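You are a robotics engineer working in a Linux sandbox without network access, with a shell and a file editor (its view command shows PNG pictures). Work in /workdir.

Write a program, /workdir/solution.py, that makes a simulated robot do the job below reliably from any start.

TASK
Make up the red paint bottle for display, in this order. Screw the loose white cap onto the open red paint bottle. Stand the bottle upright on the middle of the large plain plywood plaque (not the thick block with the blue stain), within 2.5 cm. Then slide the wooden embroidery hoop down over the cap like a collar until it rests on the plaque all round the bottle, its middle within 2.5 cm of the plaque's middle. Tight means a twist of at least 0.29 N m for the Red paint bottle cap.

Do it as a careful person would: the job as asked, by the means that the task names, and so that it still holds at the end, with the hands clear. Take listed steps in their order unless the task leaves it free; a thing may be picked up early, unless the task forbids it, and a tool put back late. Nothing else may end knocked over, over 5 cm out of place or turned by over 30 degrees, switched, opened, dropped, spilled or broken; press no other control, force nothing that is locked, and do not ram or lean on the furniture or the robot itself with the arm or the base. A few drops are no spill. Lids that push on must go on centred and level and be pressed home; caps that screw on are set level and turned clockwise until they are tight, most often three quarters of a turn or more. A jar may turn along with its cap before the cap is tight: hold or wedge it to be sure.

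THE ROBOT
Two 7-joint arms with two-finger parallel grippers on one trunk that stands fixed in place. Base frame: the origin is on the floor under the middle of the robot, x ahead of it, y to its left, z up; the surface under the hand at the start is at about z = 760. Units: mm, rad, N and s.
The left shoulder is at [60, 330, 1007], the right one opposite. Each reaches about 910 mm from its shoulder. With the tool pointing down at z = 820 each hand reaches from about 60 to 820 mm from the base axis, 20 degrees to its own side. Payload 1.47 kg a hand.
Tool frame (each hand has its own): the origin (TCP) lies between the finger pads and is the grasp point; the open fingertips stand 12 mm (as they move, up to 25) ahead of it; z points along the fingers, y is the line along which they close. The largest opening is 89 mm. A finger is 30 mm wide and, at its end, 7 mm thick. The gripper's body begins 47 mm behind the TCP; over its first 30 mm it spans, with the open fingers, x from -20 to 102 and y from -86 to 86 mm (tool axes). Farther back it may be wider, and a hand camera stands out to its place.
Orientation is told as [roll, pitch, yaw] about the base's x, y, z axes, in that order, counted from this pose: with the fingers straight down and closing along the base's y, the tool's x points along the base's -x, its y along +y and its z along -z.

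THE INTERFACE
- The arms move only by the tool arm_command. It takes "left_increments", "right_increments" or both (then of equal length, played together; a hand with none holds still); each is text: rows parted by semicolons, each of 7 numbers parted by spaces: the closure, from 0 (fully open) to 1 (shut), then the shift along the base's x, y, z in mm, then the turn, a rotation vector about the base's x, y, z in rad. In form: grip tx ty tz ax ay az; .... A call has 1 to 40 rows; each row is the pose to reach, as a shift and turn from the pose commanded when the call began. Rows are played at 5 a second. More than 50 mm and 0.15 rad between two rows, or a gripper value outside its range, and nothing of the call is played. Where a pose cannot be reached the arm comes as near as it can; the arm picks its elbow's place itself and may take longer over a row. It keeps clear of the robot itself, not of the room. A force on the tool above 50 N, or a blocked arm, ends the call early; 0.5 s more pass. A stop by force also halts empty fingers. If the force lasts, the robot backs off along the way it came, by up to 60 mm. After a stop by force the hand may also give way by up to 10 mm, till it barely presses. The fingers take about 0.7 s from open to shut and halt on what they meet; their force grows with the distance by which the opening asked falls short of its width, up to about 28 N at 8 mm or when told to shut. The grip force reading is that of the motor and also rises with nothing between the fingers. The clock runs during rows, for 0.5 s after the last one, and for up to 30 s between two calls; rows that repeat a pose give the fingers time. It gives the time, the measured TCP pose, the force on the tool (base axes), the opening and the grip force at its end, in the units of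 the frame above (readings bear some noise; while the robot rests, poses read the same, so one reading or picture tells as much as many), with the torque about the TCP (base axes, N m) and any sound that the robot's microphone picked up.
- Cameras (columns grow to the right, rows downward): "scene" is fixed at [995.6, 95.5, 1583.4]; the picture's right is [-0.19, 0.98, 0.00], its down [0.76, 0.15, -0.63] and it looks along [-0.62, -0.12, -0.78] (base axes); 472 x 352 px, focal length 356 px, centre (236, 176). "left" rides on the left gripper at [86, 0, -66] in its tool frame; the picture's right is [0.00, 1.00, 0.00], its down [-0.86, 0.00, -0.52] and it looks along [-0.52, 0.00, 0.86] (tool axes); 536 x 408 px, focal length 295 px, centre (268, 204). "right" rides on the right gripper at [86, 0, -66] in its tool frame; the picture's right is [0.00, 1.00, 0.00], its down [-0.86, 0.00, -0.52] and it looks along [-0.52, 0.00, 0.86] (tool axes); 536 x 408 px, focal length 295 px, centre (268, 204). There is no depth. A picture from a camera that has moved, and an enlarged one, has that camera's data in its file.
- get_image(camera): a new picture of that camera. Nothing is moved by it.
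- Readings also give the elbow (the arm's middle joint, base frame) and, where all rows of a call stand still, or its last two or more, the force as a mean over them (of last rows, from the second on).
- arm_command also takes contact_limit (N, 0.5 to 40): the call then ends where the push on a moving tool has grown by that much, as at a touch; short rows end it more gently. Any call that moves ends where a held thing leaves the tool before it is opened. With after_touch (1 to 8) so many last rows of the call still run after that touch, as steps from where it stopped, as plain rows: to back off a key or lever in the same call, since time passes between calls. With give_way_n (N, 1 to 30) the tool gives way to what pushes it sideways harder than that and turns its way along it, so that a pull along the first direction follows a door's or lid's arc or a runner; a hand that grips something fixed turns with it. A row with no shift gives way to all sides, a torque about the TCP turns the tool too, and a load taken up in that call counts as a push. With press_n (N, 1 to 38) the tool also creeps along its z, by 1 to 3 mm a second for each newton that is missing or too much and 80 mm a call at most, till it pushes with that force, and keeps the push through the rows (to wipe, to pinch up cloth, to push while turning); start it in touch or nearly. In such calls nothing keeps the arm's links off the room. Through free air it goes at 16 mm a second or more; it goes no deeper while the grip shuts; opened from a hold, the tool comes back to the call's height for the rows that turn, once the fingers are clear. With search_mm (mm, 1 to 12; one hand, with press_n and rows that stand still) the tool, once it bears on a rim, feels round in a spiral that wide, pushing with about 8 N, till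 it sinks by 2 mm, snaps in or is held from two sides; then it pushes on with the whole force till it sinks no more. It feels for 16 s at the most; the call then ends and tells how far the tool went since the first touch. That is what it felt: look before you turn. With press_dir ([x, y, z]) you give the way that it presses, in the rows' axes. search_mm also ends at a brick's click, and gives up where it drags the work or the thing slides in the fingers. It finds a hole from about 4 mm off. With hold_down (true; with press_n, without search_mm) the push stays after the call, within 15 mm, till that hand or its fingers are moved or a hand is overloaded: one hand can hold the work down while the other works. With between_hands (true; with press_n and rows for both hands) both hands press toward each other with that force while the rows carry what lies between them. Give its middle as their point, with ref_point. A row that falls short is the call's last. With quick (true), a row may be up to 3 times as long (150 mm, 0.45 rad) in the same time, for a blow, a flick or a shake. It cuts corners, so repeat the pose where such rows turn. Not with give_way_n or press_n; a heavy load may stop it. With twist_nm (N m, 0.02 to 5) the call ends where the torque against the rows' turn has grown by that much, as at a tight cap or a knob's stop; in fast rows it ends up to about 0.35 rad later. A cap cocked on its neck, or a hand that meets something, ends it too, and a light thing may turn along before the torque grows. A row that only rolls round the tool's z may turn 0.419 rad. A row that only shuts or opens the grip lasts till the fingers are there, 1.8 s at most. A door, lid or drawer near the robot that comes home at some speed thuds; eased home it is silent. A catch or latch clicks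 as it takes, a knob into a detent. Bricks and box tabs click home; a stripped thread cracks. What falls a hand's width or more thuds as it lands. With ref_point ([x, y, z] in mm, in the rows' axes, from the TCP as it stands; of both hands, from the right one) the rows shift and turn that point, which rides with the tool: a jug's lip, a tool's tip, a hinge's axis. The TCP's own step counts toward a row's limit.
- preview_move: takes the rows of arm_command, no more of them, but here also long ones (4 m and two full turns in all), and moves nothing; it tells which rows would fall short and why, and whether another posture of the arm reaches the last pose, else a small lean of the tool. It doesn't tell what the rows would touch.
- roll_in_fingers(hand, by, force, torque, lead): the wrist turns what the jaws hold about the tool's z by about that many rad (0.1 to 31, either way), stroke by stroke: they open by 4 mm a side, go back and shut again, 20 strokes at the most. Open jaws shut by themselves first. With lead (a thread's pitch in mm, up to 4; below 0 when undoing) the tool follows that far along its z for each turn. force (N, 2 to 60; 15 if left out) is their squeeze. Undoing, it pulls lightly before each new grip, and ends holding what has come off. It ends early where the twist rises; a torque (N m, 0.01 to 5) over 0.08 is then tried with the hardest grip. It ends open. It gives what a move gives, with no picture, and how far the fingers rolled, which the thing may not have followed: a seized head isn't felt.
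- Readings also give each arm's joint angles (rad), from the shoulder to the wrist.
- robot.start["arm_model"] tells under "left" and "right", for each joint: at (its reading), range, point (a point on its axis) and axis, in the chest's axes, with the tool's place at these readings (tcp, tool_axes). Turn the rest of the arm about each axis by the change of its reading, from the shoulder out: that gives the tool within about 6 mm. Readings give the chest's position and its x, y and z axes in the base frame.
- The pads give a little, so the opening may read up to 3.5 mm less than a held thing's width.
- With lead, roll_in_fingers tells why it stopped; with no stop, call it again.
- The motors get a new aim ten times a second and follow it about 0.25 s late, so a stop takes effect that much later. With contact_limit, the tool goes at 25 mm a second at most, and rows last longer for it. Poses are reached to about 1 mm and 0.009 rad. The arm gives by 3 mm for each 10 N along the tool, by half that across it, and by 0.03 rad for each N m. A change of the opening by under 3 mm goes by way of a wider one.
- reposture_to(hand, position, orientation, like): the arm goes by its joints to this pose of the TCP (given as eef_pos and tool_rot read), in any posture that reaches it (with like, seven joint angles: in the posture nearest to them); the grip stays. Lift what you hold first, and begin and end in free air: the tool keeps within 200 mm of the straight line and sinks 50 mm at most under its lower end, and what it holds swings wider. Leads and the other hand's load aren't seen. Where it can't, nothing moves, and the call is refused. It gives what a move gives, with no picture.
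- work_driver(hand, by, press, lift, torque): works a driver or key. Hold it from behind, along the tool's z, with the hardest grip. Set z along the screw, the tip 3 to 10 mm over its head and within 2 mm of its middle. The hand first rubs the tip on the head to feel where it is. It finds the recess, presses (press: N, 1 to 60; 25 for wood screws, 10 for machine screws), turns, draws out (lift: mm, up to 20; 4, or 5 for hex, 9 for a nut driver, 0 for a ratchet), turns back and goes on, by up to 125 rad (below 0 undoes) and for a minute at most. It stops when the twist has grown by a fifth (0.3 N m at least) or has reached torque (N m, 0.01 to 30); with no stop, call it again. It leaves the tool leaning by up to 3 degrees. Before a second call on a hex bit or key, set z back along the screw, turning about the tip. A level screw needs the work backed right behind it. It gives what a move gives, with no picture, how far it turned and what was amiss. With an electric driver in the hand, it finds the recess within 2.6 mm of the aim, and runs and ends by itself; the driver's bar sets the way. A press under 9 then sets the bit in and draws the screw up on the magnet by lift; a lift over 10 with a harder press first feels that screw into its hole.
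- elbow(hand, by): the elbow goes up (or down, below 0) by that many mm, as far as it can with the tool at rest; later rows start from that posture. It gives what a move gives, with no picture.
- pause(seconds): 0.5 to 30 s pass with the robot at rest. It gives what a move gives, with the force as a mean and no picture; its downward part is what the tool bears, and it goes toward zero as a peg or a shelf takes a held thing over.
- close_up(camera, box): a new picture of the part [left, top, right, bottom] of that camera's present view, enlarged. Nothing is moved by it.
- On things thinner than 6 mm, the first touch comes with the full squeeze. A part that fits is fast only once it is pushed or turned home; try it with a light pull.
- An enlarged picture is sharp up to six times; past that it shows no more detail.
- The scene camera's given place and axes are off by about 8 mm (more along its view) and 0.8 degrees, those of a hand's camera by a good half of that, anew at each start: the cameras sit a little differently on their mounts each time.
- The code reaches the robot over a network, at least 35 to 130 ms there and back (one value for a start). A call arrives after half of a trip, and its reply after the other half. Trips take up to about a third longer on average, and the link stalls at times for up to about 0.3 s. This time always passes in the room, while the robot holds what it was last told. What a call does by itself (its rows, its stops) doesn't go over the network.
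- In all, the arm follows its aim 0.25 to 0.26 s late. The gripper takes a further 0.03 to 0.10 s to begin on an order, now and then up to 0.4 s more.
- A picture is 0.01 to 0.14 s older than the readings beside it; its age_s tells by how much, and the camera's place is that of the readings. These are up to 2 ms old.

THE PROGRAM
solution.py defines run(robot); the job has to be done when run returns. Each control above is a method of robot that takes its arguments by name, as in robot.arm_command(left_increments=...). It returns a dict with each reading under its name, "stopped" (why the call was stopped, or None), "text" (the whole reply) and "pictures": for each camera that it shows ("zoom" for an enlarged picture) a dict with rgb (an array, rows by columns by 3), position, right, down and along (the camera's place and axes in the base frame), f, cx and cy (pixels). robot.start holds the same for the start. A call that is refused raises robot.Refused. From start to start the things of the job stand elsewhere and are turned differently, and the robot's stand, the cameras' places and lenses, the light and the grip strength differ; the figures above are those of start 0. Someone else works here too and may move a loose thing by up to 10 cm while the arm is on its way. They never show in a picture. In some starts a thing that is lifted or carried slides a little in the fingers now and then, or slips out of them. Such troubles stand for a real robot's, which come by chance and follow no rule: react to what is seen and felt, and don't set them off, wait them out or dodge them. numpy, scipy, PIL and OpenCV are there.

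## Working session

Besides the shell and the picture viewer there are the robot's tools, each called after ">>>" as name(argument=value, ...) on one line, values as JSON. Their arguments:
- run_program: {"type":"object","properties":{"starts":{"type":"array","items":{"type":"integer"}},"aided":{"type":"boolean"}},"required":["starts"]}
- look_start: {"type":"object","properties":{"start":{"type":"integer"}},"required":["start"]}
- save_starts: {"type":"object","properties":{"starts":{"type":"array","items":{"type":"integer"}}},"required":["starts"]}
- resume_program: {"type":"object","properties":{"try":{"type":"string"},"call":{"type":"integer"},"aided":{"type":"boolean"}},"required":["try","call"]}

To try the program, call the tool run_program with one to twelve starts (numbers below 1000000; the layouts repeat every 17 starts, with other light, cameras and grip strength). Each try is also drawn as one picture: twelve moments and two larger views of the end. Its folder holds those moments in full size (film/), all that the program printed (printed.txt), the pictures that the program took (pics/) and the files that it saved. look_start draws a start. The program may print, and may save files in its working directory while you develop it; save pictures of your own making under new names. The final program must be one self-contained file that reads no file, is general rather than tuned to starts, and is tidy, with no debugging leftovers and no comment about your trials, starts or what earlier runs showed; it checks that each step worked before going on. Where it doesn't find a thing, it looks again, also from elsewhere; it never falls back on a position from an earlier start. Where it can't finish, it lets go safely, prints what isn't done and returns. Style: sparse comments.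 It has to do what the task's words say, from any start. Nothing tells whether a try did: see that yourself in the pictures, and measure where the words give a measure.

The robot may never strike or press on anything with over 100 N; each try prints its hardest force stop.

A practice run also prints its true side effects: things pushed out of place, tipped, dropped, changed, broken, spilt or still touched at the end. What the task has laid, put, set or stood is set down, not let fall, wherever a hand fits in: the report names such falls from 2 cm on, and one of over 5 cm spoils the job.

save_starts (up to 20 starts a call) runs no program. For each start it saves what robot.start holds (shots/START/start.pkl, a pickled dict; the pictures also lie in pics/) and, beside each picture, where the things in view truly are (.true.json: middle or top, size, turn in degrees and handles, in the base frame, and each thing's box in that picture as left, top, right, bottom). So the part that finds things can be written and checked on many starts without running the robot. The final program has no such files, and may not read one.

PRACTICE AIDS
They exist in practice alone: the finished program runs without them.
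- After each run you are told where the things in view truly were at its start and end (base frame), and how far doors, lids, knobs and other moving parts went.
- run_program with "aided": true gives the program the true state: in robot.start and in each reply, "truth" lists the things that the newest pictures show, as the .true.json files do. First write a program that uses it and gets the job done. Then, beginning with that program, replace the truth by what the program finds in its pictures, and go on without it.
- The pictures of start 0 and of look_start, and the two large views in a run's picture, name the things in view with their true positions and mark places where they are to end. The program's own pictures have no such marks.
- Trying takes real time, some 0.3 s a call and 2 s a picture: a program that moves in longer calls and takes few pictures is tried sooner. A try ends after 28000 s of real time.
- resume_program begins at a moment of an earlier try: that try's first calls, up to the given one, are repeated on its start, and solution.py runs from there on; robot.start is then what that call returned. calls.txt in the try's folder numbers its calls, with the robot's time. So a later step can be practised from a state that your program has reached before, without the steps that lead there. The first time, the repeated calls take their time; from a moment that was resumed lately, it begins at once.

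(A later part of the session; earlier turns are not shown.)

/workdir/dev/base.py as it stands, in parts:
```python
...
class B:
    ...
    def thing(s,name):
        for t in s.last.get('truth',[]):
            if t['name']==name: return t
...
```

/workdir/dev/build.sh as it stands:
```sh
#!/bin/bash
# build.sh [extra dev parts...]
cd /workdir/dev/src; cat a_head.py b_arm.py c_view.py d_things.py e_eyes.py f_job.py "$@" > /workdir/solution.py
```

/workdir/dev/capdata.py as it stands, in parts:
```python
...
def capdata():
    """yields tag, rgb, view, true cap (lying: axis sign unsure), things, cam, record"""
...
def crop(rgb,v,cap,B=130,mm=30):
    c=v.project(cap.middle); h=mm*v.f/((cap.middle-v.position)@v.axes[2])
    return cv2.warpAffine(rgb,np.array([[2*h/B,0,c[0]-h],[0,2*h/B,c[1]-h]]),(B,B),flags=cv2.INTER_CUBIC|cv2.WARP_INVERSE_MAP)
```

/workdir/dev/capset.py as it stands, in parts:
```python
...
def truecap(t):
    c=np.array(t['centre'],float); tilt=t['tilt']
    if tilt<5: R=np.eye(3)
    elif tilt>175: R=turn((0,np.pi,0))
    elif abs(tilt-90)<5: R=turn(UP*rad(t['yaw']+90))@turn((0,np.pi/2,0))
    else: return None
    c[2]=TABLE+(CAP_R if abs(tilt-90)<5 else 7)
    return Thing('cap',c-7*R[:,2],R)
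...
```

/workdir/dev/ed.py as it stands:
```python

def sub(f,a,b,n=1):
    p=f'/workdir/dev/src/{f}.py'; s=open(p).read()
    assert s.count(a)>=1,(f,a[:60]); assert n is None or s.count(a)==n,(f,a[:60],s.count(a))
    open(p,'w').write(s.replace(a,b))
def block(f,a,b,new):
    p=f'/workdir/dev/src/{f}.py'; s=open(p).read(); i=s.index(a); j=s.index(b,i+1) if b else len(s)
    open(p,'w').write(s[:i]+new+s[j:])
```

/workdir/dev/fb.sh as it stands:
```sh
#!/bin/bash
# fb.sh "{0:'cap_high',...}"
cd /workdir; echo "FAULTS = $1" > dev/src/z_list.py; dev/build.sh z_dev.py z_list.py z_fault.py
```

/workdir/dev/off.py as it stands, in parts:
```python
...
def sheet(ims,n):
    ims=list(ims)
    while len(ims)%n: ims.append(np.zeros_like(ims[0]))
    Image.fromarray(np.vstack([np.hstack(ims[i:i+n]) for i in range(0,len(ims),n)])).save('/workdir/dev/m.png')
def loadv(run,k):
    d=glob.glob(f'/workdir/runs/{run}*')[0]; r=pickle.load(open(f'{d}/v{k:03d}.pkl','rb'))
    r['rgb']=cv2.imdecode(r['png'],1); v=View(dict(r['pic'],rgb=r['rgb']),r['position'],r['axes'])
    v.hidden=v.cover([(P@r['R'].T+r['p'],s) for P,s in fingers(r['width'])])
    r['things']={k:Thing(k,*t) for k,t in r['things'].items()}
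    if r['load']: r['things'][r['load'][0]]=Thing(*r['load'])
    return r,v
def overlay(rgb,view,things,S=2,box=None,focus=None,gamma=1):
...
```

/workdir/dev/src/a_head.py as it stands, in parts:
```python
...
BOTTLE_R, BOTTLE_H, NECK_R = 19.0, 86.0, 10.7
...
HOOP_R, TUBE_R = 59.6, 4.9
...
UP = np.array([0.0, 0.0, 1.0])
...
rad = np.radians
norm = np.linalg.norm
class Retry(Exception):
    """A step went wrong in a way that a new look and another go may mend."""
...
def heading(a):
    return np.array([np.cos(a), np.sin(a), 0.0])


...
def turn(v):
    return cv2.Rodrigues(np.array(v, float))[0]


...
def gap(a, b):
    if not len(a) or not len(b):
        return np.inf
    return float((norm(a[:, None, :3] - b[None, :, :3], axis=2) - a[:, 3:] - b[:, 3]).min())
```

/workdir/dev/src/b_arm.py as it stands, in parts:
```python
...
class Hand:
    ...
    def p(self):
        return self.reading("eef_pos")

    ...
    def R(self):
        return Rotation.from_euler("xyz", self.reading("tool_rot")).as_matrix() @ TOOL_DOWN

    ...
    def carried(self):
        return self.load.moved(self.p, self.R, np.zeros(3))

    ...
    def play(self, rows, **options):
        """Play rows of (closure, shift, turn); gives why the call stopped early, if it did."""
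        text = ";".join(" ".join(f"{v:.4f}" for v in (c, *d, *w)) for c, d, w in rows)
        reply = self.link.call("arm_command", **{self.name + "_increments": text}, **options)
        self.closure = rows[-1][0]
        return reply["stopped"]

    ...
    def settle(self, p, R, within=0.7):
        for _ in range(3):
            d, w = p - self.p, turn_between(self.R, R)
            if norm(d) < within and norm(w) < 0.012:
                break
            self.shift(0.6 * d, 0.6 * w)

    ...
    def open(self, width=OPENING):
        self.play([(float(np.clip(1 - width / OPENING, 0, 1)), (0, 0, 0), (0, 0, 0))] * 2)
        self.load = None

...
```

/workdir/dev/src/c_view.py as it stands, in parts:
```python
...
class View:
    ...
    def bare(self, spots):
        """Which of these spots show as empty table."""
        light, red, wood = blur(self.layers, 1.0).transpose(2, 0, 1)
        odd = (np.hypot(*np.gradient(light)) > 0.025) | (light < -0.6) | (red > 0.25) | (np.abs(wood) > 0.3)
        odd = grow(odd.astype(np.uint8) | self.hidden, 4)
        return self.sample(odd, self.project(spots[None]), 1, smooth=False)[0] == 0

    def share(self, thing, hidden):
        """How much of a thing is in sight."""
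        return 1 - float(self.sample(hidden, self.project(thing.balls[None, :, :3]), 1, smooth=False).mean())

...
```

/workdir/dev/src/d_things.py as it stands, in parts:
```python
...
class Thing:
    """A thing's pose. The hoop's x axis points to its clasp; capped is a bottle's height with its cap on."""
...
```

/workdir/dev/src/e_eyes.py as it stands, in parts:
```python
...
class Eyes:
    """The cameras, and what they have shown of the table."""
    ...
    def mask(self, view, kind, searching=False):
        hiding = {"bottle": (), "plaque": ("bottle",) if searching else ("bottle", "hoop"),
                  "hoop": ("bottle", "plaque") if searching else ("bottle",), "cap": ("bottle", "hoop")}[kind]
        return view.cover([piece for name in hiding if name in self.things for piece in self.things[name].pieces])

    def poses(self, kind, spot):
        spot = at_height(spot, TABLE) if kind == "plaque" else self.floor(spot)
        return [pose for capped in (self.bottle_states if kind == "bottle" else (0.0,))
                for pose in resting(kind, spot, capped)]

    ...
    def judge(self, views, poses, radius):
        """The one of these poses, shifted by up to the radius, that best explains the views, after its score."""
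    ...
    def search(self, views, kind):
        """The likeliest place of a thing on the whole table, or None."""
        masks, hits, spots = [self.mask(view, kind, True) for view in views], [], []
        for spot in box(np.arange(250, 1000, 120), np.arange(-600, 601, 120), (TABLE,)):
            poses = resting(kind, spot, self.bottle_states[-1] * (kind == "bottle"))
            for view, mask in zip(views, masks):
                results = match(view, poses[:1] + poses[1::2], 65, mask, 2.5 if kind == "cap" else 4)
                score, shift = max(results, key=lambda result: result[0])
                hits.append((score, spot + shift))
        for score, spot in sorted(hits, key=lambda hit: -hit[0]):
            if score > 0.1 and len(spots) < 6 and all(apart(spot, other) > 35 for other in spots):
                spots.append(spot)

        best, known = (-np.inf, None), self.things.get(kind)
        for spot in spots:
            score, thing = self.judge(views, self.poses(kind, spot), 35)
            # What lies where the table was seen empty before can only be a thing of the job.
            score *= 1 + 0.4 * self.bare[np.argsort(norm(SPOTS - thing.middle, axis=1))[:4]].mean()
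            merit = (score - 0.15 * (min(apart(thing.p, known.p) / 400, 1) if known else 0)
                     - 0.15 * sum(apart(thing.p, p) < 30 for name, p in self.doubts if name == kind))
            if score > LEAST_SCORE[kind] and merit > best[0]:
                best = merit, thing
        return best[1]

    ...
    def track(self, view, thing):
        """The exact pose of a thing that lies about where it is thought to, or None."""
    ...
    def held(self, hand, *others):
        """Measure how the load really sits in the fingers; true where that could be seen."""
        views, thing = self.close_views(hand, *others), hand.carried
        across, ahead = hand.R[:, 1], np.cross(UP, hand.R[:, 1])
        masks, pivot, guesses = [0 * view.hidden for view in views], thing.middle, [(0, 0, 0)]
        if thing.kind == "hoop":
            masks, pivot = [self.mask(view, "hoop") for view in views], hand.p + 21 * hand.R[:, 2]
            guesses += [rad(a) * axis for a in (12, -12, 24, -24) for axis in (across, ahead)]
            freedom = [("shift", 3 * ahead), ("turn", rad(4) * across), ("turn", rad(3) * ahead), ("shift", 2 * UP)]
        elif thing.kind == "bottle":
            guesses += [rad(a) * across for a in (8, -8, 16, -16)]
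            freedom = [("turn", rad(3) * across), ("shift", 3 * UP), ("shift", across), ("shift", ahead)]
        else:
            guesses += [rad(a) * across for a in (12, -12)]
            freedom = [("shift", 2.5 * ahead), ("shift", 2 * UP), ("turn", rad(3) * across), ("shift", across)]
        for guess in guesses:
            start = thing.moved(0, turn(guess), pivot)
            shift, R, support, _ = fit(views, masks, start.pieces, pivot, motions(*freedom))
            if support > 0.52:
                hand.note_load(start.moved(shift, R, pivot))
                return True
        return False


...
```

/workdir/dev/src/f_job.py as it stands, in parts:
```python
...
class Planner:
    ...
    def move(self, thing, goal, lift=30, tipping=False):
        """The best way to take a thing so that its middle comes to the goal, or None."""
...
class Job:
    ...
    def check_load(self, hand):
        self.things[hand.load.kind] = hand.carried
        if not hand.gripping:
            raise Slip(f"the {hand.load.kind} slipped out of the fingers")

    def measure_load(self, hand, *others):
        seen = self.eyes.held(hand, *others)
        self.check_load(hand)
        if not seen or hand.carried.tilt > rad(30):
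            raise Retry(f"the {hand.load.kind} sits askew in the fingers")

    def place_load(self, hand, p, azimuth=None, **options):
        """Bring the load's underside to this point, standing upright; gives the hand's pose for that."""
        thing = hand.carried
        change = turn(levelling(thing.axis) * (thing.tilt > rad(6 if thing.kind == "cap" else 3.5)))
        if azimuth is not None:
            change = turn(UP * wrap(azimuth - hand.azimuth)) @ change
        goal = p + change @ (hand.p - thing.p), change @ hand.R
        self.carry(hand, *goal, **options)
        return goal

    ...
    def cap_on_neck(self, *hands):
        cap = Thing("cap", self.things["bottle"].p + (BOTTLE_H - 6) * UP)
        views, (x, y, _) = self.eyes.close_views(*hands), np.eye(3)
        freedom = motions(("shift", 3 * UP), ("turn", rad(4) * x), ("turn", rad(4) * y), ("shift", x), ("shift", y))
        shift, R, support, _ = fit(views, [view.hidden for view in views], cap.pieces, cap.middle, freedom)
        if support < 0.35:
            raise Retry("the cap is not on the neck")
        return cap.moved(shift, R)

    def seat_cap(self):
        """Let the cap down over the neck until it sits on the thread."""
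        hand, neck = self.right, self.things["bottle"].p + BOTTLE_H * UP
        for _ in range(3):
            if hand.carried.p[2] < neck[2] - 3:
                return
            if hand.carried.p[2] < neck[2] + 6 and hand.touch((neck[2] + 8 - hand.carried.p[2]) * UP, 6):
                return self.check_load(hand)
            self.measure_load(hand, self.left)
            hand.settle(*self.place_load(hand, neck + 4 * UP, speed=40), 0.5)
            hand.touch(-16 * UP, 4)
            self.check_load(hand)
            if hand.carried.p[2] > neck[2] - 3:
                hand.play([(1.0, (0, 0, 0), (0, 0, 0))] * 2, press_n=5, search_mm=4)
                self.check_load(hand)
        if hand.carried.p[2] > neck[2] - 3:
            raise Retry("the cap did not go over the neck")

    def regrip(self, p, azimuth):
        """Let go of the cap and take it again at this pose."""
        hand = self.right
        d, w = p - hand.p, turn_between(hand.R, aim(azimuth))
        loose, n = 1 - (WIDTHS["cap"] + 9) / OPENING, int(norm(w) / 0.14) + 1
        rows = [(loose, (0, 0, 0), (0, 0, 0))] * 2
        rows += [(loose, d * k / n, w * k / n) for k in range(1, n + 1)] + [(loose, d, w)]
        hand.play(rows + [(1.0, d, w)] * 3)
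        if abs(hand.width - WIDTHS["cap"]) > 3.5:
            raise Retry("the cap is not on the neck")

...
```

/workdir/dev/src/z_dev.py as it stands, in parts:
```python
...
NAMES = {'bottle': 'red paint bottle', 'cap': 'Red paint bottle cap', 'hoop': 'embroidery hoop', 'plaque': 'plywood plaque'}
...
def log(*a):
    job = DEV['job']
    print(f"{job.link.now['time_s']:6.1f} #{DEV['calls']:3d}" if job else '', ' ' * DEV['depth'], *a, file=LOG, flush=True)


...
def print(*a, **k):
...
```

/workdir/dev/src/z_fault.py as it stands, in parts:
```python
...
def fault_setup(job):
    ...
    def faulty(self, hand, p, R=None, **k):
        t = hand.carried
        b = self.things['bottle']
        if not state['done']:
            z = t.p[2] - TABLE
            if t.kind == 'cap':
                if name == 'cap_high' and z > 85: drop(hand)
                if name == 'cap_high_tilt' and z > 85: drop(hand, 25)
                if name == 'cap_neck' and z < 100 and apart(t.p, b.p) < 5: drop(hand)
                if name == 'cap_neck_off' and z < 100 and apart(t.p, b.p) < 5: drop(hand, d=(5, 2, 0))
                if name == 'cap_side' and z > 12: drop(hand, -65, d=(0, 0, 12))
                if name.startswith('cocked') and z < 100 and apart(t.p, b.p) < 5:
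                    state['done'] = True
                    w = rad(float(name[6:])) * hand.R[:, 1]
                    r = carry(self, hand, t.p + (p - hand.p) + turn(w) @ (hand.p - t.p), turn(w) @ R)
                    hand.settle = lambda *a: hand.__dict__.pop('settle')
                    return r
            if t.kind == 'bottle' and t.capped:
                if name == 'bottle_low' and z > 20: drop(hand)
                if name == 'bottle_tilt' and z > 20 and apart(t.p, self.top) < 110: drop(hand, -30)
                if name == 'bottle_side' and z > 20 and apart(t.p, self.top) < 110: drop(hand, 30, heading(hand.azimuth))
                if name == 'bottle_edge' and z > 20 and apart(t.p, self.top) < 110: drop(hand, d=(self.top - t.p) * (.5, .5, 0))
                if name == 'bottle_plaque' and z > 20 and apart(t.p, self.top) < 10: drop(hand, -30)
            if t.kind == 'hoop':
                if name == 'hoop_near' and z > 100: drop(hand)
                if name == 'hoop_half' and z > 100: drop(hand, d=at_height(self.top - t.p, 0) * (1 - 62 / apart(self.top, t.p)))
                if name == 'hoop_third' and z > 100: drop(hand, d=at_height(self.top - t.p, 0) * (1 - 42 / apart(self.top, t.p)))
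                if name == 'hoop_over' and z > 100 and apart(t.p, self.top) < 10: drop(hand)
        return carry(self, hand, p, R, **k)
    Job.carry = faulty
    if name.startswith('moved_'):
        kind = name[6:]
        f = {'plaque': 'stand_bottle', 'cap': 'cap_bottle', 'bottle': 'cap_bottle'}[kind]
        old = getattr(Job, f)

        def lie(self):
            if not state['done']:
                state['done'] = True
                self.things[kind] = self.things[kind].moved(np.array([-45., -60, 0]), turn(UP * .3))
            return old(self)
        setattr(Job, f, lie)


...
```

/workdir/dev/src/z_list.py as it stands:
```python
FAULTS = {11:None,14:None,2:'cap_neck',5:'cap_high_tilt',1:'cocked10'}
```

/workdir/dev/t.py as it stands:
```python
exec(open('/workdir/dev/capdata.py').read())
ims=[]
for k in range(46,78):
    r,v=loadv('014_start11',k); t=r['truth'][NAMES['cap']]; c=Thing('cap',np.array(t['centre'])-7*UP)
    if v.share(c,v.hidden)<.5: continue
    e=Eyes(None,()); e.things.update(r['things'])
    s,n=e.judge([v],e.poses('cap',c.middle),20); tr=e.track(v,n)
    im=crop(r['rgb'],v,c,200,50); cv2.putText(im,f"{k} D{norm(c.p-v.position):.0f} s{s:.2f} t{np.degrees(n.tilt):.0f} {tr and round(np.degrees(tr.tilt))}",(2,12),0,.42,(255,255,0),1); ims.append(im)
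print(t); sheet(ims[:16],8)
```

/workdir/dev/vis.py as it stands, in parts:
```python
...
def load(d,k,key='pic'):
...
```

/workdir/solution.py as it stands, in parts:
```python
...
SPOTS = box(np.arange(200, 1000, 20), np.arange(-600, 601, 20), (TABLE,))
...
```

View /workdir/dev/m.png

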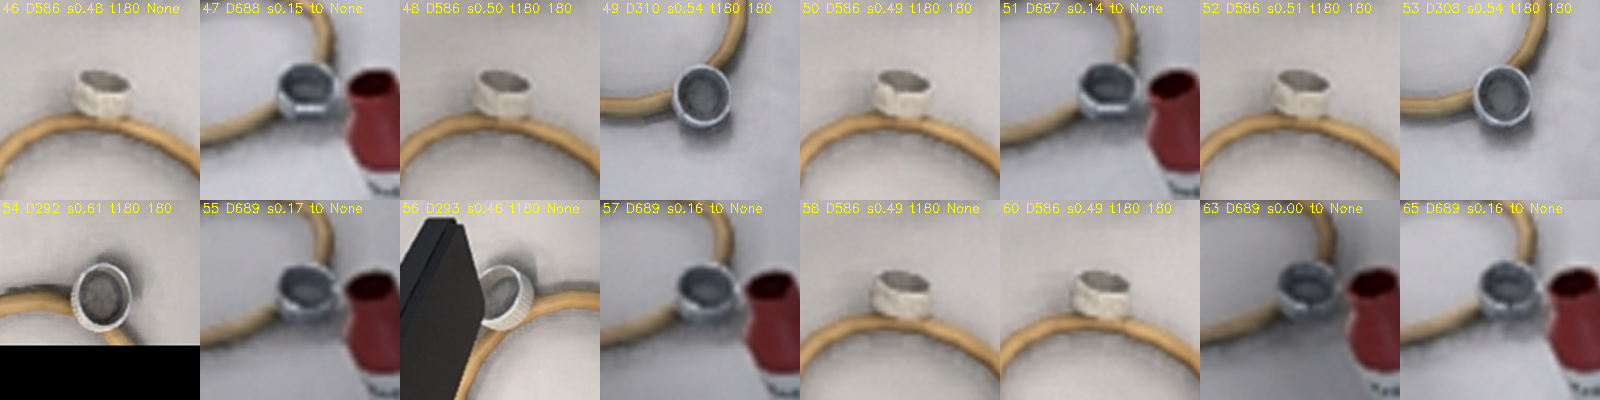

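```bash
cd /workdir; python - <<'E'
import sys; sys.path.insert(0,'dev')
from ed import *
sub('e_eyes','''            # What lies where the table was seen empty before can only be a thing of the job.
            score *= 1 + 0.4 * self.bare[np.argsort(norm(SPOTS - thing.middle, axis=1))[:4]].mean()
''','''            if known and gap(thing.balls, self.clutter) > 10:
                score *= 1.35  # only a thing of the job can lie where no other thing was
''')
sub('e_eyes','"cap": ("bottle", "hoop")}','"cap": ("bottle",)}')
E
python dev/t.py; cat > dev/t2.py <<'E'
exec(open('/workdir/dev/capdata.py').read())
for k in range(46,62):
    r,v=loadv('014_start11',k); t=r['truth'][NAMES['cap']]; c=Thing('cap',np.array(t['centre'])-7*UP)
    if v.share(c,v.hidden)<.5: continue
    e=Eyes(None,()); e.things.update(r['things'])
    s,n=e.judge([v],e.poses('cap',c.middle),20); tr=e.track(v,n)
    h=e.things['hoop']; neg=[e.judge([v],e.poses('cap',h.p+HOOP_R*heading(a)),20)[0] for a in (0.5,1.5,2.5,3.5)]
    print(f"{k} D{norm(c.p-v.position):.0f} s{s:.2f} t{np.degrees(n.tilt):.0f} {tr and (round(np.degrees(tr.tilt)),tr.middle)}",np.array(neg))
E
python dev/t2.py
```

```text
{'name': 'Red paint bottle cap', 'centre': [446.0, 80.0, 772.0], 'size': [29.0, 28.0, 14.0], 'yaw': -115.0, 'tilt': 154, 'foot_top_z': [757.0, 788.0]}
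46 D586 s0.44 t0 (0, array([452.51,  48.92, 767.  ])) [0.25 0.3  0.15 0.3 ]
47 D688 s0.54 t180 (180, array([451.08,  89.29, 767.  ])) [0.19 0.27 0.25 0.21]
48 D586 s0.49 t0 None [0.28 0.3  0.17 0.31]
49 D310 s0.62 t180 (180, array([447.76,  82.2 , 767.  ])) [0.25 0.27 0.27 0.26]
50 D586 s0.49 t0 None [0.28 0.29 0.16 0.31]
51 D687 s0.51 t180 (180, array([451.53,  87.54, 767.  ])) [0.18 0.28 0.25 0.2 ]
52 D586 s0.47 t0 None [0.27 0.3  0.16 0.31]
53 D308 s0.62 t180 (180, array([447.93,  82.03, 767.  ])) [0.25 0.26 0.26 0.25]
54 D292 s0.67 t180 (180, array([447.07,  77.3 , 767.  ])) [0.12 0.   0.   0.  ]
55 D689 s0.57 t180 (180, array([450.64,  87.37, 767.  ])) [0.18 0.26 0.23 0.22]
56 D293 s0.42 t180 (180, array([443.48,  71.11, 767.  ])) [0.2  0.   0.1  0.27]
57 D689 s0.57 t180 (180, array([450.73,  87.56, 767.  ])) [0.18 0.25 0.24 0.24]
58 D586 s0.46 t0 None [0.23 0.31 0.18 0.31]
60 D586 s0.48 t0 None [0.23 0.31 0.18 0.31]
```

```bash
cd /workdir; grep -A22 "seat_cap" runs/014_start1/log.txt | cut -c1-180; grep -A14 "INJECT" runs/014_start5/log.txt | grep -v " fit " | cut -c1-180
```

```text
  62.2 # 35   seat_cap
  63.3 # 38       fit (v8r,v9l) [-0.1 -0.7 -0. ] [0.3 0.  0. ] sup 0.67 len 190
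  63.3 # 38    held = True <cap [ 486.  -154.3  862.6] tilt0 yaw-40 ERR[-0.  -0.3 -0.4] T0>
  63.3 # 38    place_load right [ 485.9 -154.1  850. ]
  69.2 # 43      ! arm_command right stopped in row 6 (right hand): the force on the tool changed by as much as  [ 485.2 -153.7  866.7] [-0.4 -0.7  0.4] []
  69.2 # 43   screw_cap -1.57
 129.3 # 60      ! arm_command right stopped in row 3 (right hand): the torque grew by the amount asked; the com [ 485.9 -154.5  862.1] [-0.4 -0.3  0.5] []
 144.3 # 72      fit (v10r,v11l) [-0.  -0.5 -3.8] [1.7 2.6 0. ] sup 0.93 len 167
 144.3 # 72   cap_on_neck = <cap [ 485.9 -154.6  843.2] tilt3 yaw0 ERR[-0.1 -0.6  0.2] T1> 
 150.2 # 76  stand_bottle
 150.2 # 76   move = Move(0.05 left tilt45 [0. 0. 6.] -49->-34) bottle
 150.2 # 76   pick bottle Move(0.05 left tilt45 [0. 0. 6.] -49->-34)
 162.0 # 81    confirm bottle left 30
 163.1 # 83        fit (v12l) [-0.4 -1.6  0. ] [0. 0. 0.] sup 0.87 len 213
 163.1 # 83     locate = True (v12l,<bottle+ [ 485.4 -155.7  802. ] tilt0 yaw0 ERR[ 0.4  0.3 -1. ] T0>)
 164.5 # 84    confirm bottle left 10
 165.6 # 86        fit (v13l) [-0.1 -0.   0. ] [0. 0. 0.] sup 0.99 len 155
 165.6 # 86     locate = True (v13l,<bottle+ [ 485.4 -155.8  802. ] tilt0 yaw0 ERR[ 0.4  0.2 -1. ] T0>)
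 169.8 # 89    shut = True (37.90,[ 482.6 -152.8  807.1])
 169.8 # 89   haul left [629.4 -57.3 815.2] M 17
 169.8 # 89    draw_near left [629.4 -57.3 815.2] M 17
 173.8 # 91   follow_plaque left
 174.8 # 93       fit (v14l) [ 0.9 -3.4  0. ] [0.  0.  0.9] sup 1.00 len 382
  51.7 # 32     INJECT drop cap_high_tilt
  54.7 # 34       ! arm_command right  [ 564.1 -144.7  897.4] [0.2 0.1 0.6] ['heard: thud']
  58.7 # 37  PRINT Trouble: the cap slipped out of the fingers.
  58.7 # 37  let_go
  72.4 # 44  survey
  73.5 # 48    locate = True (v8r,<bottle [ 446.4 -172.4  802. ] tilt0 yaw0 ERR[ 2.4  2.6 -1. ] T0>)
  73.5 # 48   find = True <bottle [ 446.4 -172.4  802. ] tilt0 yaw0 ERR[ 2.4  2.6 -1. ] T0>
  73.5 # 48   look_around bottle
  77.8 # 54     locate = True (v10r,<bottle [ 444.5 -174.   802. ] tilt0 yaw0 ERR[ 0.5  1.  -1. ] T0>)
  77.8 # 54    find = True <bottle [ 444.5 -174.   802. ] tilt0 yaw0 ERR[ 0.5  1.  -1. ] T0>
  82.4 # 60    locate = True (v12r,<plaque [764.6 -63.  764.5] tilt0 yaw80 ERR[5.6 5.  0.5] T0>)
  82.4 # 60   find = True <plaque [764.6 -63.  764.5] tilt0 yaw80 ERR[5.6 5.  0.5] T0>
```

```bash
cd /workdir; python - <<'E'
import sys; sys.path.insert(0,'dev')
from ed import *
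block('f_job','''        hand, neck = self.right, self.things["bottle"].p + BOTTLE_H * UP
        for _ in range(3):''','''    def regrip(''','''        hand, neck = self.right, self.things["bottle"].p + BOTTLE_H * UP
        for _ in range(4):
            self.measure_load(hand, self.left)
            if hand.carried.p[2] < neck[2] - 3:
                return
            hand.settle(*self.place_load(hand, neck + 4 * UP, speed=40), 0.5)
            hand.touch(-16 * UP, 4)
            self.check_load(hand)
            if hand.carried.p[2] > neck[2] - 3:
                hand.play([(1.0, (0, 0, 0), (0, 0, 0))] * 2, press_n=5, search_mm=4)
                self.check_load(hand)
        raise Retry("the cap did not go over the neck")

''')
sub('f_job','(thing.tilt > rad(6 if thing.kind == "cap" else 3.5))','(thing.tilt > rad(3.5))')
sub('f_job','if support < 0.35:','if support < 0.6:')
sub('e_eyes','            if support > 0.52:','            if support > (0.7 if thing.kind == "cap" else 0.52):')
block('z_fault','''                if name.startswith('cocked')''','''            if t.kind == 'bottle' and''','')
sub('z_fault','''    Job.carry = faulty
''','''    Job.carry = faulty
    if name.startswith('cocked'):
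        touch = Hand.touch

        def cocked(hand, d, *a):
            if not state['done'] and hand.load and hand.load.kind == 'cap':
                state['done'] = True
                log('INJECT cocked')
                w, t = rad(float(name[6:])) * hand.R[:, 1], hand.carried
                hand.move(t.p + 2 * UP + turn(w) @ (hand.p - t.p), turn(w) @ hand.R)
            return touch(hand, d, *a)
        Hand.touch = cocked
''')
E
dev/fb.sh "{11:None,2:'cap_neck',1:'cocked8',5:'cocked15',9:'cap_neck_off'}"
```

```text
(no output)
```

>>> run_program(starts=[11,2,1,5,9], aided=true)

```text
start 11: the program ran to its end; ended at 257 s after 162 calls; force stops 0; side effects: none; picture: runs/016_start11/film.png
truly, at the start (base frame, mm): red paint bottle middle [464.0, -23.0, 803.0], turned -13.0 degrees; plywood plaque middle [721.0, 14.0, 764.0], turned 1.0 degrees; embroidery hoop middle [409.0, 143.0, 765.0], turned 90.0 degrees; Red paint bottle cap middle [420.0, -100.0, 767.0], turned -90.0 degrees; cream mount board middle [550.0, -200.0, 761.0], turned -81.0 degrees; brad middle [650.0, 249.0, 768.0], turned 75.0 degrees; rubber stamp middle [540.0, -335.0, 774.0], turned -104.0 degrees; brad tin lid middle [656.0, 272.0, 777.0], turned -138.0 degrees; grey mount board middle [645.0, -200.0, 761.0], turned -97.0 degrees; round brad tin middle [656.0, 272.0, 769.0], turned -138.0 degrees; brad middle [664.0, 249.0, 768.0], turned -69.0 degrees; ink pad middle [670.0, -335.0, 768.0], turned -90.0 degrees; airmail envelope pack middle [698.0, 365.0, 768.0], turned -156.0 degrees; leather offcut middle [751.0, -171.0, 761.0], turned -70.0 degrees; green brad card middle [726.0, 307.0, 763.0], turned -151.0 degrees; single brad card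 middle [753.0, 268.0, 762.0], turned -81.0 degrees
truly, at the end (base frame, mm): red paint bottle middle [721.0, 13.0, 812.0], turned 82.0 degrees; plywood plaque middle [721.0, 14.0, 764.0], turned 1.0 degrees; embroidery hoop middle [720.0, 12.0, 774.0], turned 152.0 degrees; rubber stamp middle [540.0, -335.0, 774.0], turned -104.0 degrees; plywood tag middle [550.0, -460.0, 762.0], turned -109.0 degrees; small plywood blank middle [660.0, -454.0, 778.0], turned -65.0 degrees; small plywood blank middle [662.0, -452.0, 770.0], turned -57.0 degrees; flower brad card middle [650.0, 519.0, 764.0], turned -90.0 degrees; ink pad middle [670.0, -335.0, 768.0], turned -90.0 degrees; charm organiser right clip middle [605.0, 641.0, 788.0], turned to -0.0 degrees (shut 0.0, open 100.0); metal letter card middle [697.0, 422.0, 774.0], turned -131.0 degrees; brad tin lid middle [656.0, 272.0, 777.0], turned -138.0 degrees; cream mount board middle [550.0, -200.0, 761.0], turned -81.0 degrees; striped brad card middle [683.0, 480.0, 766.0], turned 127.0 degrees; keepsake brad card middle [698.0, 415.0, 768.0], turned 80.0 degrees; airmail envelope pack middle [698.0, 365.0, 768.0], turned -156.0 degrees
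truly, parts that move: press lever turns from 0 (shut) to 95 (open) degrees: -0 at the start, -0 to -0 on the way, -0 at the end; right chest handle turns from -50 (shut) to 78 (open) degrees: 70 at the start, 70 to 70 on the way, 70 at the end; charm organiser right clip turns from 0 (shut) to 100 (open) degrees: -0 at the start, -0 to -0 on the way, -0 at the end
The bottle is capped, stands on the plaque and wears the hoop.

start 2: the program ran to its end; ended at 1047 s after 868 calls; force stops 0; side effects: paint bottle/cap tipped; picture: runs/016_start2/film.png
truly, at the start (base frame, mm): red paint bottle middle [440.0, -83.0, 803.0], turned 163.0 degrees; plywood plaque middle [823.0, -105.0, 764.0], turned -136.0 degrees; embroidery hoop middle [610.0, 81.0, 765.0], turned -6.0 degrees; Red paint bottle cap middle [570.0, -150.0, 767.0], turned -90.0 degrees; cream mount board middle [700.0, -250.0, 761.0], turned -81.0 degrees; rubber stamp middle [690.0, -385.0, 774.0], turned -104.0 degrees
truly, at the end (base frame, mm): red paint bottle middle [440.0, -83.0, 803.0], turned 163.0 degrees; plywood plaque middle [823.0, -105.0, 764.0], turned -136.0 degrees; embroidery hoop middle [610.0, 81.0, 765.0], turned -6.0 degrees; rubber stamp middle [690.0, -385.0, 774.0], turned -104.0 degrees; plywood tag middle [700.0, -510.0, 762.0], turned -109.0 degrees
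truly, parts that move: right chest buckle turns from 170 (shut) to 0 (open) degrees: 22 at the start, 22 to 22 on the way, 22 at the end; right chest handle turns from -50 (shut) to 78 (open) degrees: 70 at the start, 70 to 70 on the way, 70 at the end; UV lamp tray slides from 0 (shut) to 108 (open) mm: 0 at the start, 0 to 0 on the way, 0 at the end; press lever turns from 0 (shut) to 95 (open) degrees: -0 at the start, -0 to -0 on the way, -0 at the end
Trouble: the cap slipped out of the fingers.
Trouble: the cap is not where it was.
Trouble: the cap is not where it was.
Trouble: the cap is not where it was.
Trouble: the cap is not where it was.
Trouble: the cap is not where it was.
Trouble: the cap is not where it was.
Trouble: the cap is not where it was.
Trouble: the cap is not where it was.
Trouble: the cap is not where it was.
Trouble: the cap is not where it was.
Trouble: the cap is not where it was.
Stopped because the cap is nowhere to be seen. Not done: screwing on the cap, standing the bottle on the plaque, laying the hoop round it.

start 1: the program ran to its end; ended at 267 s after 178 calls; force stops 0; side effects: none; picture: runs/016_start1/film.png
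truly, at the start (base frame, mm): red paint bottle middle [485.0, -155.0, 803.0], turned -135.0 degrees; plywood plaque middle [712.0, -116.0, 764.0], turned -176.0 degrees; embroidery hoop middle [610.0, 253.0, 765.0], turned -176.0 degrees; Red paint bottle cap middle [570.0, -200.0, 767.0], turned -90.0 degrees; cream mount board middle [700.0, -300.0, 761.0], turned -81.0 degrees; rubber stamp middle [690.0, -435.0, 774.0], turned -104.0 degrees; plywood tag middle [700.0, -560.0, 762.0], turned -109.0 degrees; grey mount board middle [795.0, -300.0, 761.0], turned -97.0 degrees
truly, at the end (base frame, mm): red paint bottle middle [712.0, -115.0, 812.0], turned -124.0 degrees; plywood plaque middle [712.0, -116.0, 764.0], turned -176.0 degrees; embroidery hoop middle [711.0, -116.0, 774.0], turned 140.0 degrees; rubber stamp middle [690.0, -435.0, 774.0], turned -104.0 degrees
truly, parts that move: right chest buckle turns from 170 (shut) to 0 (open) degrees: 22 at the start, 22 to 22 on the way, 22 at the end
Trouble: the hoop is not where it was.
The bottle is capped, stands on the plaque and wears the hoop.

start 5: the program ran to its end; ended at 238 s after 161 calls; force stops 0; side effects: none; picture: runs/016_start5/film.png
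truly, at the start (base frame, mm): red paint bottle middle [444.0, -175.0, 803.0], turned -5.0 degrees; plywood plaque middle [759.0, -68.0, 764.0], turned -100.0 degrees; embroidery hoop middle [557.0, 254.0, 765.0], turned -70.0 degrees; Red paint bottle cap middle [570.0, -150.0, 767.0], turned -90.0 degrees; cream mount board middle [700.0, -250.0, 761.0], turned -81.0 degrees; rubber stamp middle [690.0, -385.0, 774.0], turned -104.0 degrees
truly, at the end (base frame, mm): red paint bottle middle [759.0, -66.0, 812.0], turned 9.0 degrees; plywood plaque middle [759.0, -68.0, 764.0], turned -100.0 degrees; embroidery hoop middle [763.0, -68.0, 774.0], turned -97.0 degrees; rubber stamp middle [690.0, -385.0, 774.0], turned -104.0 degrees; plywood tag middle [700.0, -510.0, 762.0], turned -109.0 degrees
The bottle is capped, stands on the plaque and wears the hoop.

start 9: the program ran to its end; ended at 381 s after 274 calls; force stops 0; side effects: none; picture: runs/016_start9/film.png
truly, at the start (base frame, mm): red paint bottle middle [575.0, 99.0, 803.0], turned -28.0 degrees; plywood plaque middle [808.0, -61.0, 764.0], turned -113.0 degrees; embroidery hoop middle [556.0, 252.0, 765.0], turned -19.0 degrees; Red paint bottle cap middle [620.0, -100.0, 767.0], turned -90.0 degrees; cream mount board middle [750.0, -200.0, 761.0], turned -81.0 degrees
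truly, at the end (base frame, mm): red paint bottle middle [809.0, -59.0, 812.0], turned -58.0 degrees; plywood plaque middle [808.0, -61.0, 764.0], turned -113.0 degrees; embroidery hoop middle [811.0, -57.0, 774.0], turned -43.0 degrees
truly, parts that move: right chest buckle turns from 170 (shut) to 0 (open) degrees: 22 at the start, 22 to 22 on the way, 22 at the end
Trouble: the cap slipped out of the fingers.
Trouble: the hoop slipped out of the fingers.
The bottle is capped, stands on the plaque and wears the hoop.
```

```bash
cd /workdir; for s in 1 5; do grep -A12 "INJECT" runs/016_start$s/log.txt | grep -v " fit " | cut -c1-170; done; grep -A75 INJECT runs/016_start2/log.txt | grep -v " fit \|hoop\|plaque\|bottle" | cut -c1-170; grep "find = True <cap\|pick cap" runs/016_start2/log.txt | cut -c1-150 | head -30
```

```text
  58.5 # 43    INJECT cocked
  61.6 # 45      ! arm_command right stopped in row 7 (right hand): the force on the tool changed by as much as  [ 486.3 -149.   866.9] [ 0.9 -0.1  0.1] []
  62.7 # 48    held = True <cap [ 486.1 -152.7  847. ] tilt9 yaw-39 ERR[ 0.1 -0.7 -1. ] T8>
  62.7 # 48   screw_cap -1.57
 123.9 # 65      ! arm_command right stopped in row 9 (right hand): the torque grew by the amount asked; the com [ 484.7 -154.4  862. ] [ 0.8  0.9 -0.3] []
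 138.5 # 76   cap_on_neck = <cap [ 484.9 -154.2  842.5] tilt2 yaw-0 ERR[-0.1 -0.2 -0.5] T1> 
 143.8 # 80  stand_bottle
 143.8 # 80   move = Move(0.06 left tilt45 [0. 0. 6.] -49->-34) bottle
 143.8 # 80   pick bottle Move(0.06 left tilt45 [0. 0. 6.] -49->-34)
 155.5 # 85    confirm bottle left 30
  52.4 # 41    INJECT cocked
  55.4 # 43      ! arm_command right stopped in row 7 (right hand): the force on the tool changed by as much as  [ 443.8 -168.4  867.4] [-0.5 -0.2 -0.1] []
  56.5 # 46    held = True <cap [ 443.7 -172.7  847.4] tilt15 yaw-39 ERR[-0.3 -0.7 -0.6] T15>
  56.5 # 46   screw_cap -1.57
 118.1 # 63      ! arm_command right stopped in row 9 (right hand): the torque grew by the amount asked; the com [ 443.6 -175.4  861.9] [1.2 0.2 0.2] []
 132.1 # 74   cap_on_neck = <cap [ 443.4 -175.   842. ] tilt1 yaw0 ERR[ 0.4 -1.   0. ] T0> 
 137.3 # 78  stand_bottle
 137.3 # 78   move = Move(0.32 left tilt45 [0. 0. 6.] -53->-30) bottle
 137.3 # 78   pick bottle Move(0.32 left tilt45 [0. 0. 6.] -53->-30)
 149.1 # 83    confirm bottle left 30
  54.9 # 42     INJECT drop cap_neck
  60.7 # 46  PRINT Trouble: the cap slipped out of the fingers.
  60.7 # 46  let_go
  75.7 # 53  survey
  85.5 # 69    locate = False (v15r,<cap [439.3 -83.  931.4] tilt2 yaw-40 ERR[ 29.3 -44.  164.4] T180>)
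  85.5 # 69    locate = False (v14l,<cap [439.3 -83.  931.4] tilt2 yaw-40 ERR[ 29.3 -44.  164.4] T180>)
  85.5 # 69    search = None cap
  85.5 # 69   find = False <cap [439.3 -83.  931.4] tilt2 yaw-40 ERR[ 29.3 -44.  164.4] T180>
  85.5 # 69   look_around cap
  93.0 # 75     locate = False (v17r,<cap [439.3 -83.  931.4] tilt2 yaw-40 ERR[ 29.3 -44.  164.4] T180>)
  93.0 # 75     locate = False (v16l,<cap [439.3 -83.  931.4] tilt2 yaw-40 ERR[ 29.3 -44.  164.4] T180>)
  93.0 # 75     search = <cap [ 434.9 -112.5  767. ] tilt180 yaw180 ERR[ 24.9 -73.5   0. ] T180> cap
  93.0 # 75     locate = False (v17r,<cap [ 434.9 -112.5  767. ] tilt180 yaw180 ERR[ 24.9 -73.5   0. ] T180>)
  93.0 # 75     locate = False (v16l,<cap [ 434.9 -112.5  767. ] tilt180 yaw180 ERR[ 24.9 -73.5   0. ] T180>)
  93.0 # 75    find = False <cap [ 434.9 -112.5  767. ] tilt180 yaw180 ERR[ 24.9 -73.5   0. ] T180>
 103.3 # 83     locate = False (v18l,<cap [ 434.9 -112.5  767. ] tilt180 yaw180 ERR[ 24.9 -73.5   0. ] T180>)
 103.3 # 83     locate = False (v19r,<cap [ 434.9 -112.5  767. ] tilt180 yaw180 ERR[ 24.9 -73.5   0. ] T180>)
 103.3 # 83     search = None cap
 103.3 # 83    find = False <cap [ 434.9 -112.5  767. ] tilt180 yaw180 ERR[ 24.9 -73.5   0. ] T180>
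 113.0 # 91     locate = False (v21r,<cap [ 434.9 -112.5  767. ] tilt180 yaw180 ERR[ 24.9 -73.5   0. ] T180>)
 113.0 # 91     locate = False (v20l,<cap [ 434.9 -112.5  767. ] tilt180 yaw180 ERR[ 24.9 -73.5   0. ] T180>)
 113.0 # 91     search = None cap
 113.0 # 91    find = False <cap [ 434.9 -112.5  767. ] tilt180 yaw180 ERR[ 24.9 -73.5   0. ] T180>
 123.7 # 99     locate = False (v22l,<cap [ 434.9 -112.5  767. ] tilt180 yaw180 ERR[ 24.9 -73.5   0. ] T180>)
 123.7 # 99     locate = False (v23r,<cap [ 434.9 -112.5  767. ] tilt180 yaw180 ERR[ 24.9 -73.5   0. ] T180>)
 123.7 # 99     search = None cap
 123.7 # 99    find = False <cap [ 434.9 -112.5  767. ] tilt180 yaw180 ERR[ 24.9 -73.5   0. ] T180>
 134.3 #107     locate = False (v25r,<cap [ 434.9 -112.5  767. ] tilt180 yaw180 ERR[ 24.9 -73.5   0. ] T180>)
 134.3 #107     locate = False (v24l,<cap [ 434.9 -112.5  767. ] tilt180 yaw180 ERR[ 24.9 -73.5   0. ] T180>)
 134.3 #107     search = None cap
 134.3 #107    find = False <cap [ 434.9 -112.5  767. ] tilt180 yaw180 ERR[ 24.9 -73.5   0. ] T180>
 147.2 #115     locate = False (v27r,<cap [ 434.9 -112.5  767. ] tilt180 yaw180 ERR[ 24.9 -73.5   0. ] T180>)
 147.2 #115     locate = False (v26l,<cap [ 434.9 -112.5  767. ] tilt180 yaw180 ERR[ 24.9 -73.5   0. ] T180>)
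 147.2 #115     search = None cap
 147.2 #115    find = False <cap [ 434.9 -112.5  767. ] tilt180 yaw180 ERR[ 24.9 -73.5   0. ] T180>
 159.5 #123     locate = False (v28l,<cap [ 434.9 -112.5  767. ] tilt180 yaw180 ERR[ 24.9 -73.5   0. ] T180>)
 159.5 #123     locate = False (v29r,<cap [ 434.9 -112.5  767. ] tilt180 yaw180 ERR[ 24.9 -73.5   0. ] T180>)
 159.5 #123     search = None cap
 159.5 #123    find = False <cap [ 434.9 -112.5  767. ] tilt180 yaw180 ERR[ 24.9 -73.5   0. ] T180>
 169.8 #131     locate = True (v31r,<cap [ 431.8 -124.9  767. ] tilt180 yaw180 ERR[ 21.8 -85.9   0. ] T180>)
 169.8 #131    find = True <cap [ 431.8 -124.9  767. ] tilt180 yaw180 ERR[ 21.8 -85.9   0. ] T180>
 174.1 #137  tip_up cap
 174.1 #137   move = None cap
 174.1 #137   relocate cap f
 174.1 #137    move = Move(2.97 right tilt45 [-10.1   0.   20.2] 89->70) cap
 174.1 #137    move = None cap
 174.1 #137    move = Move(3.94 right tilt45 [-10.1   0.   20.2] 89->70) cap
 174.1 #137    move = Move(5.05 right tilt55 [-10.1   0.   20.2] 120->120) cap
 174.1 #137    pick cap Move(3.94 right tilt45 [-10.1   0.   20.2] 89->70)
 180.2 #140     confirm cap right 30
 181.2 #142      locate = False (v34r,<cap [ 431.8 -124.9  767. ] tilt180 yaw180 ERR[ 21.8 -85.9   0. ] T180>)
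   1.1 #  4   find = True <cap [ 568.3 -152.5  767. ] tilt0 yaw0 ERR[-1.7 -2.5  0. ] T0>
 169.8 #131    find = True <cap [ 431.8 -124.9  767. ] tilt180 yaw180 ERR[ 21.8 -85.9   0. ] T180>
 174.1 #137    pick cap Move(3.94 right tilt45 [-10.1   0.   20.2] 89->70)
 200.0 #164   find = True <cap [ 431.8 -124.   767. ] tilt180 yaw180 ERR[ 21.8 -85.    0. ] T180>
 223.2 #186    find = True <cap [ 433.7 -118.8  767. ] tilt180 yaw180 ERR[ 23.7 -79.8   0. ] T180>
 227.4 #192    pick cap Move(5.18 right tilt45 [-10.1   0.   20.2] 89->70)
 271.5 #233    find = True <cap [ 433.7 -118.8  767. ] tilt180 yaw180 ERR[ 23.7 -79.8   0. ] T180>
 275.9 #239    pick cap Move(5.62 right tilt45 [-10.1   0.   20.2] 89->70)
 329.4 #288    find = True <cap [ 430.8 -119.7  767. ] tilt180 yaw180 ERR[ 20.8 -80.7   0. ] T180>
 333.5 #294    pick cap Move(5.67 right tilt45 [-10.1   0.   20.2] 70->70)
 376.5 #335    find = True <cap [ 430.8 -119.7  767. ] tilt180 yaw180 ERR[ 20.8 -80.7   0. ] T180>
 380.8 #341    pick cap Move(6.66 right tilt45 [-10.1   0.   20.2] 70->70)
 423.2 #382    find = True <cap [ 430.8 -119.7  767. ] tilt180 yaw180 ERR[ 20.8 -80.7   0. ] T180>
 427.5 #388    pick cap Move(7.43 right tilt45 [-10.1   0.   20.2] 90->70)
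 574.0 #499    find = True <cap [ 430.8 -119.7  767. ] tilt180 yaw180 ERR[ 20.8 -80.7   0. ] T180>
 580.5 #505    pick cap Move(7.64 right tilt45 [-10.1   0.   20.2] 70->70)
 625.4 #546    find = True <cap [ 430.8 -119.7  767. ] tilt180 yaw180 ERR[ 20.8 -80.7   0. ] T180>
 629.9 #552    pick cap Move(8.37 right tilt45 [-10.1   0.   20.2] 90->70)
 719.2 #625    find = True <cap [ 430.8 -119.7  767. ] tilt180 yaw180 ERR[ 20.8 -80.7   0. ] T180>
 724.9 #631    pick cap Move(8.65 right tilt45 [-10.1   0.   20.2] 70->70)
 821.0 #704    find = True <cap [ 430.8 -119.7  767. ] tilt180 yaw180 ERR[ 20.8 -80.7   0. ] T180>
 826.5 #710    pick cap Move(9.41 right tilt45 [-10.1   0.   20.2] 90->70)
 853.6 #737   find = True <cap [ 430.8 -119.7  767. ] tilt180 yaw180 ERR[ 20.8 -80.7   0. ] T180>
 853.6 #737    pick cap Move(9.69 right tilt45 [-10.1   0.   20.2] 70->70)
```

```bash
cd /workdir; cat > dev/t.py <<'E'
exec(open('/workdir/dev/capdata.py').read())
ims=[]
for k in list(range(10,36)):
    r,v=loadv('016_start2',k); t=r['truth'][NAMES['cap']]; c=truecap(t)
    if v.share(c,v.hidden)<.1: continue
    e=Eyes(None,()); e.things.update(r['things'])
    s,n=e.judge([v],e.poses('cap',c.middle),20); tr=e.track(v,n)
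    f=Thing('cap',(432,-120,760)); s2,n2=e.judge([v],e.poses('cap',f.middle),20)
    im=crop(overlay(r['rgb'],v,[n,n2],1),v,Thing('cap',(425,-80,770)),200,90); cv2.putText(im,f"{k} D{norm(c.p-v.position):.0f} s{s:.2f} t{np.degrees(n.tilt):.0f} f{s2:.2f}",(2,12),0,.42,(255,255,0),1); ims.append(im)
print(t); sheet(ims[:24],8)
E
python dev/t.py
```

```text
{'name': 'Red paint bottle cap', 'centre': [410.0, -39.0, 767.0], 'size': [29.0, 28.0, 14.0], 'yaw': 116.0, 'tilt': 180, 'foot_top_z': [760.0, 774.0]}
```

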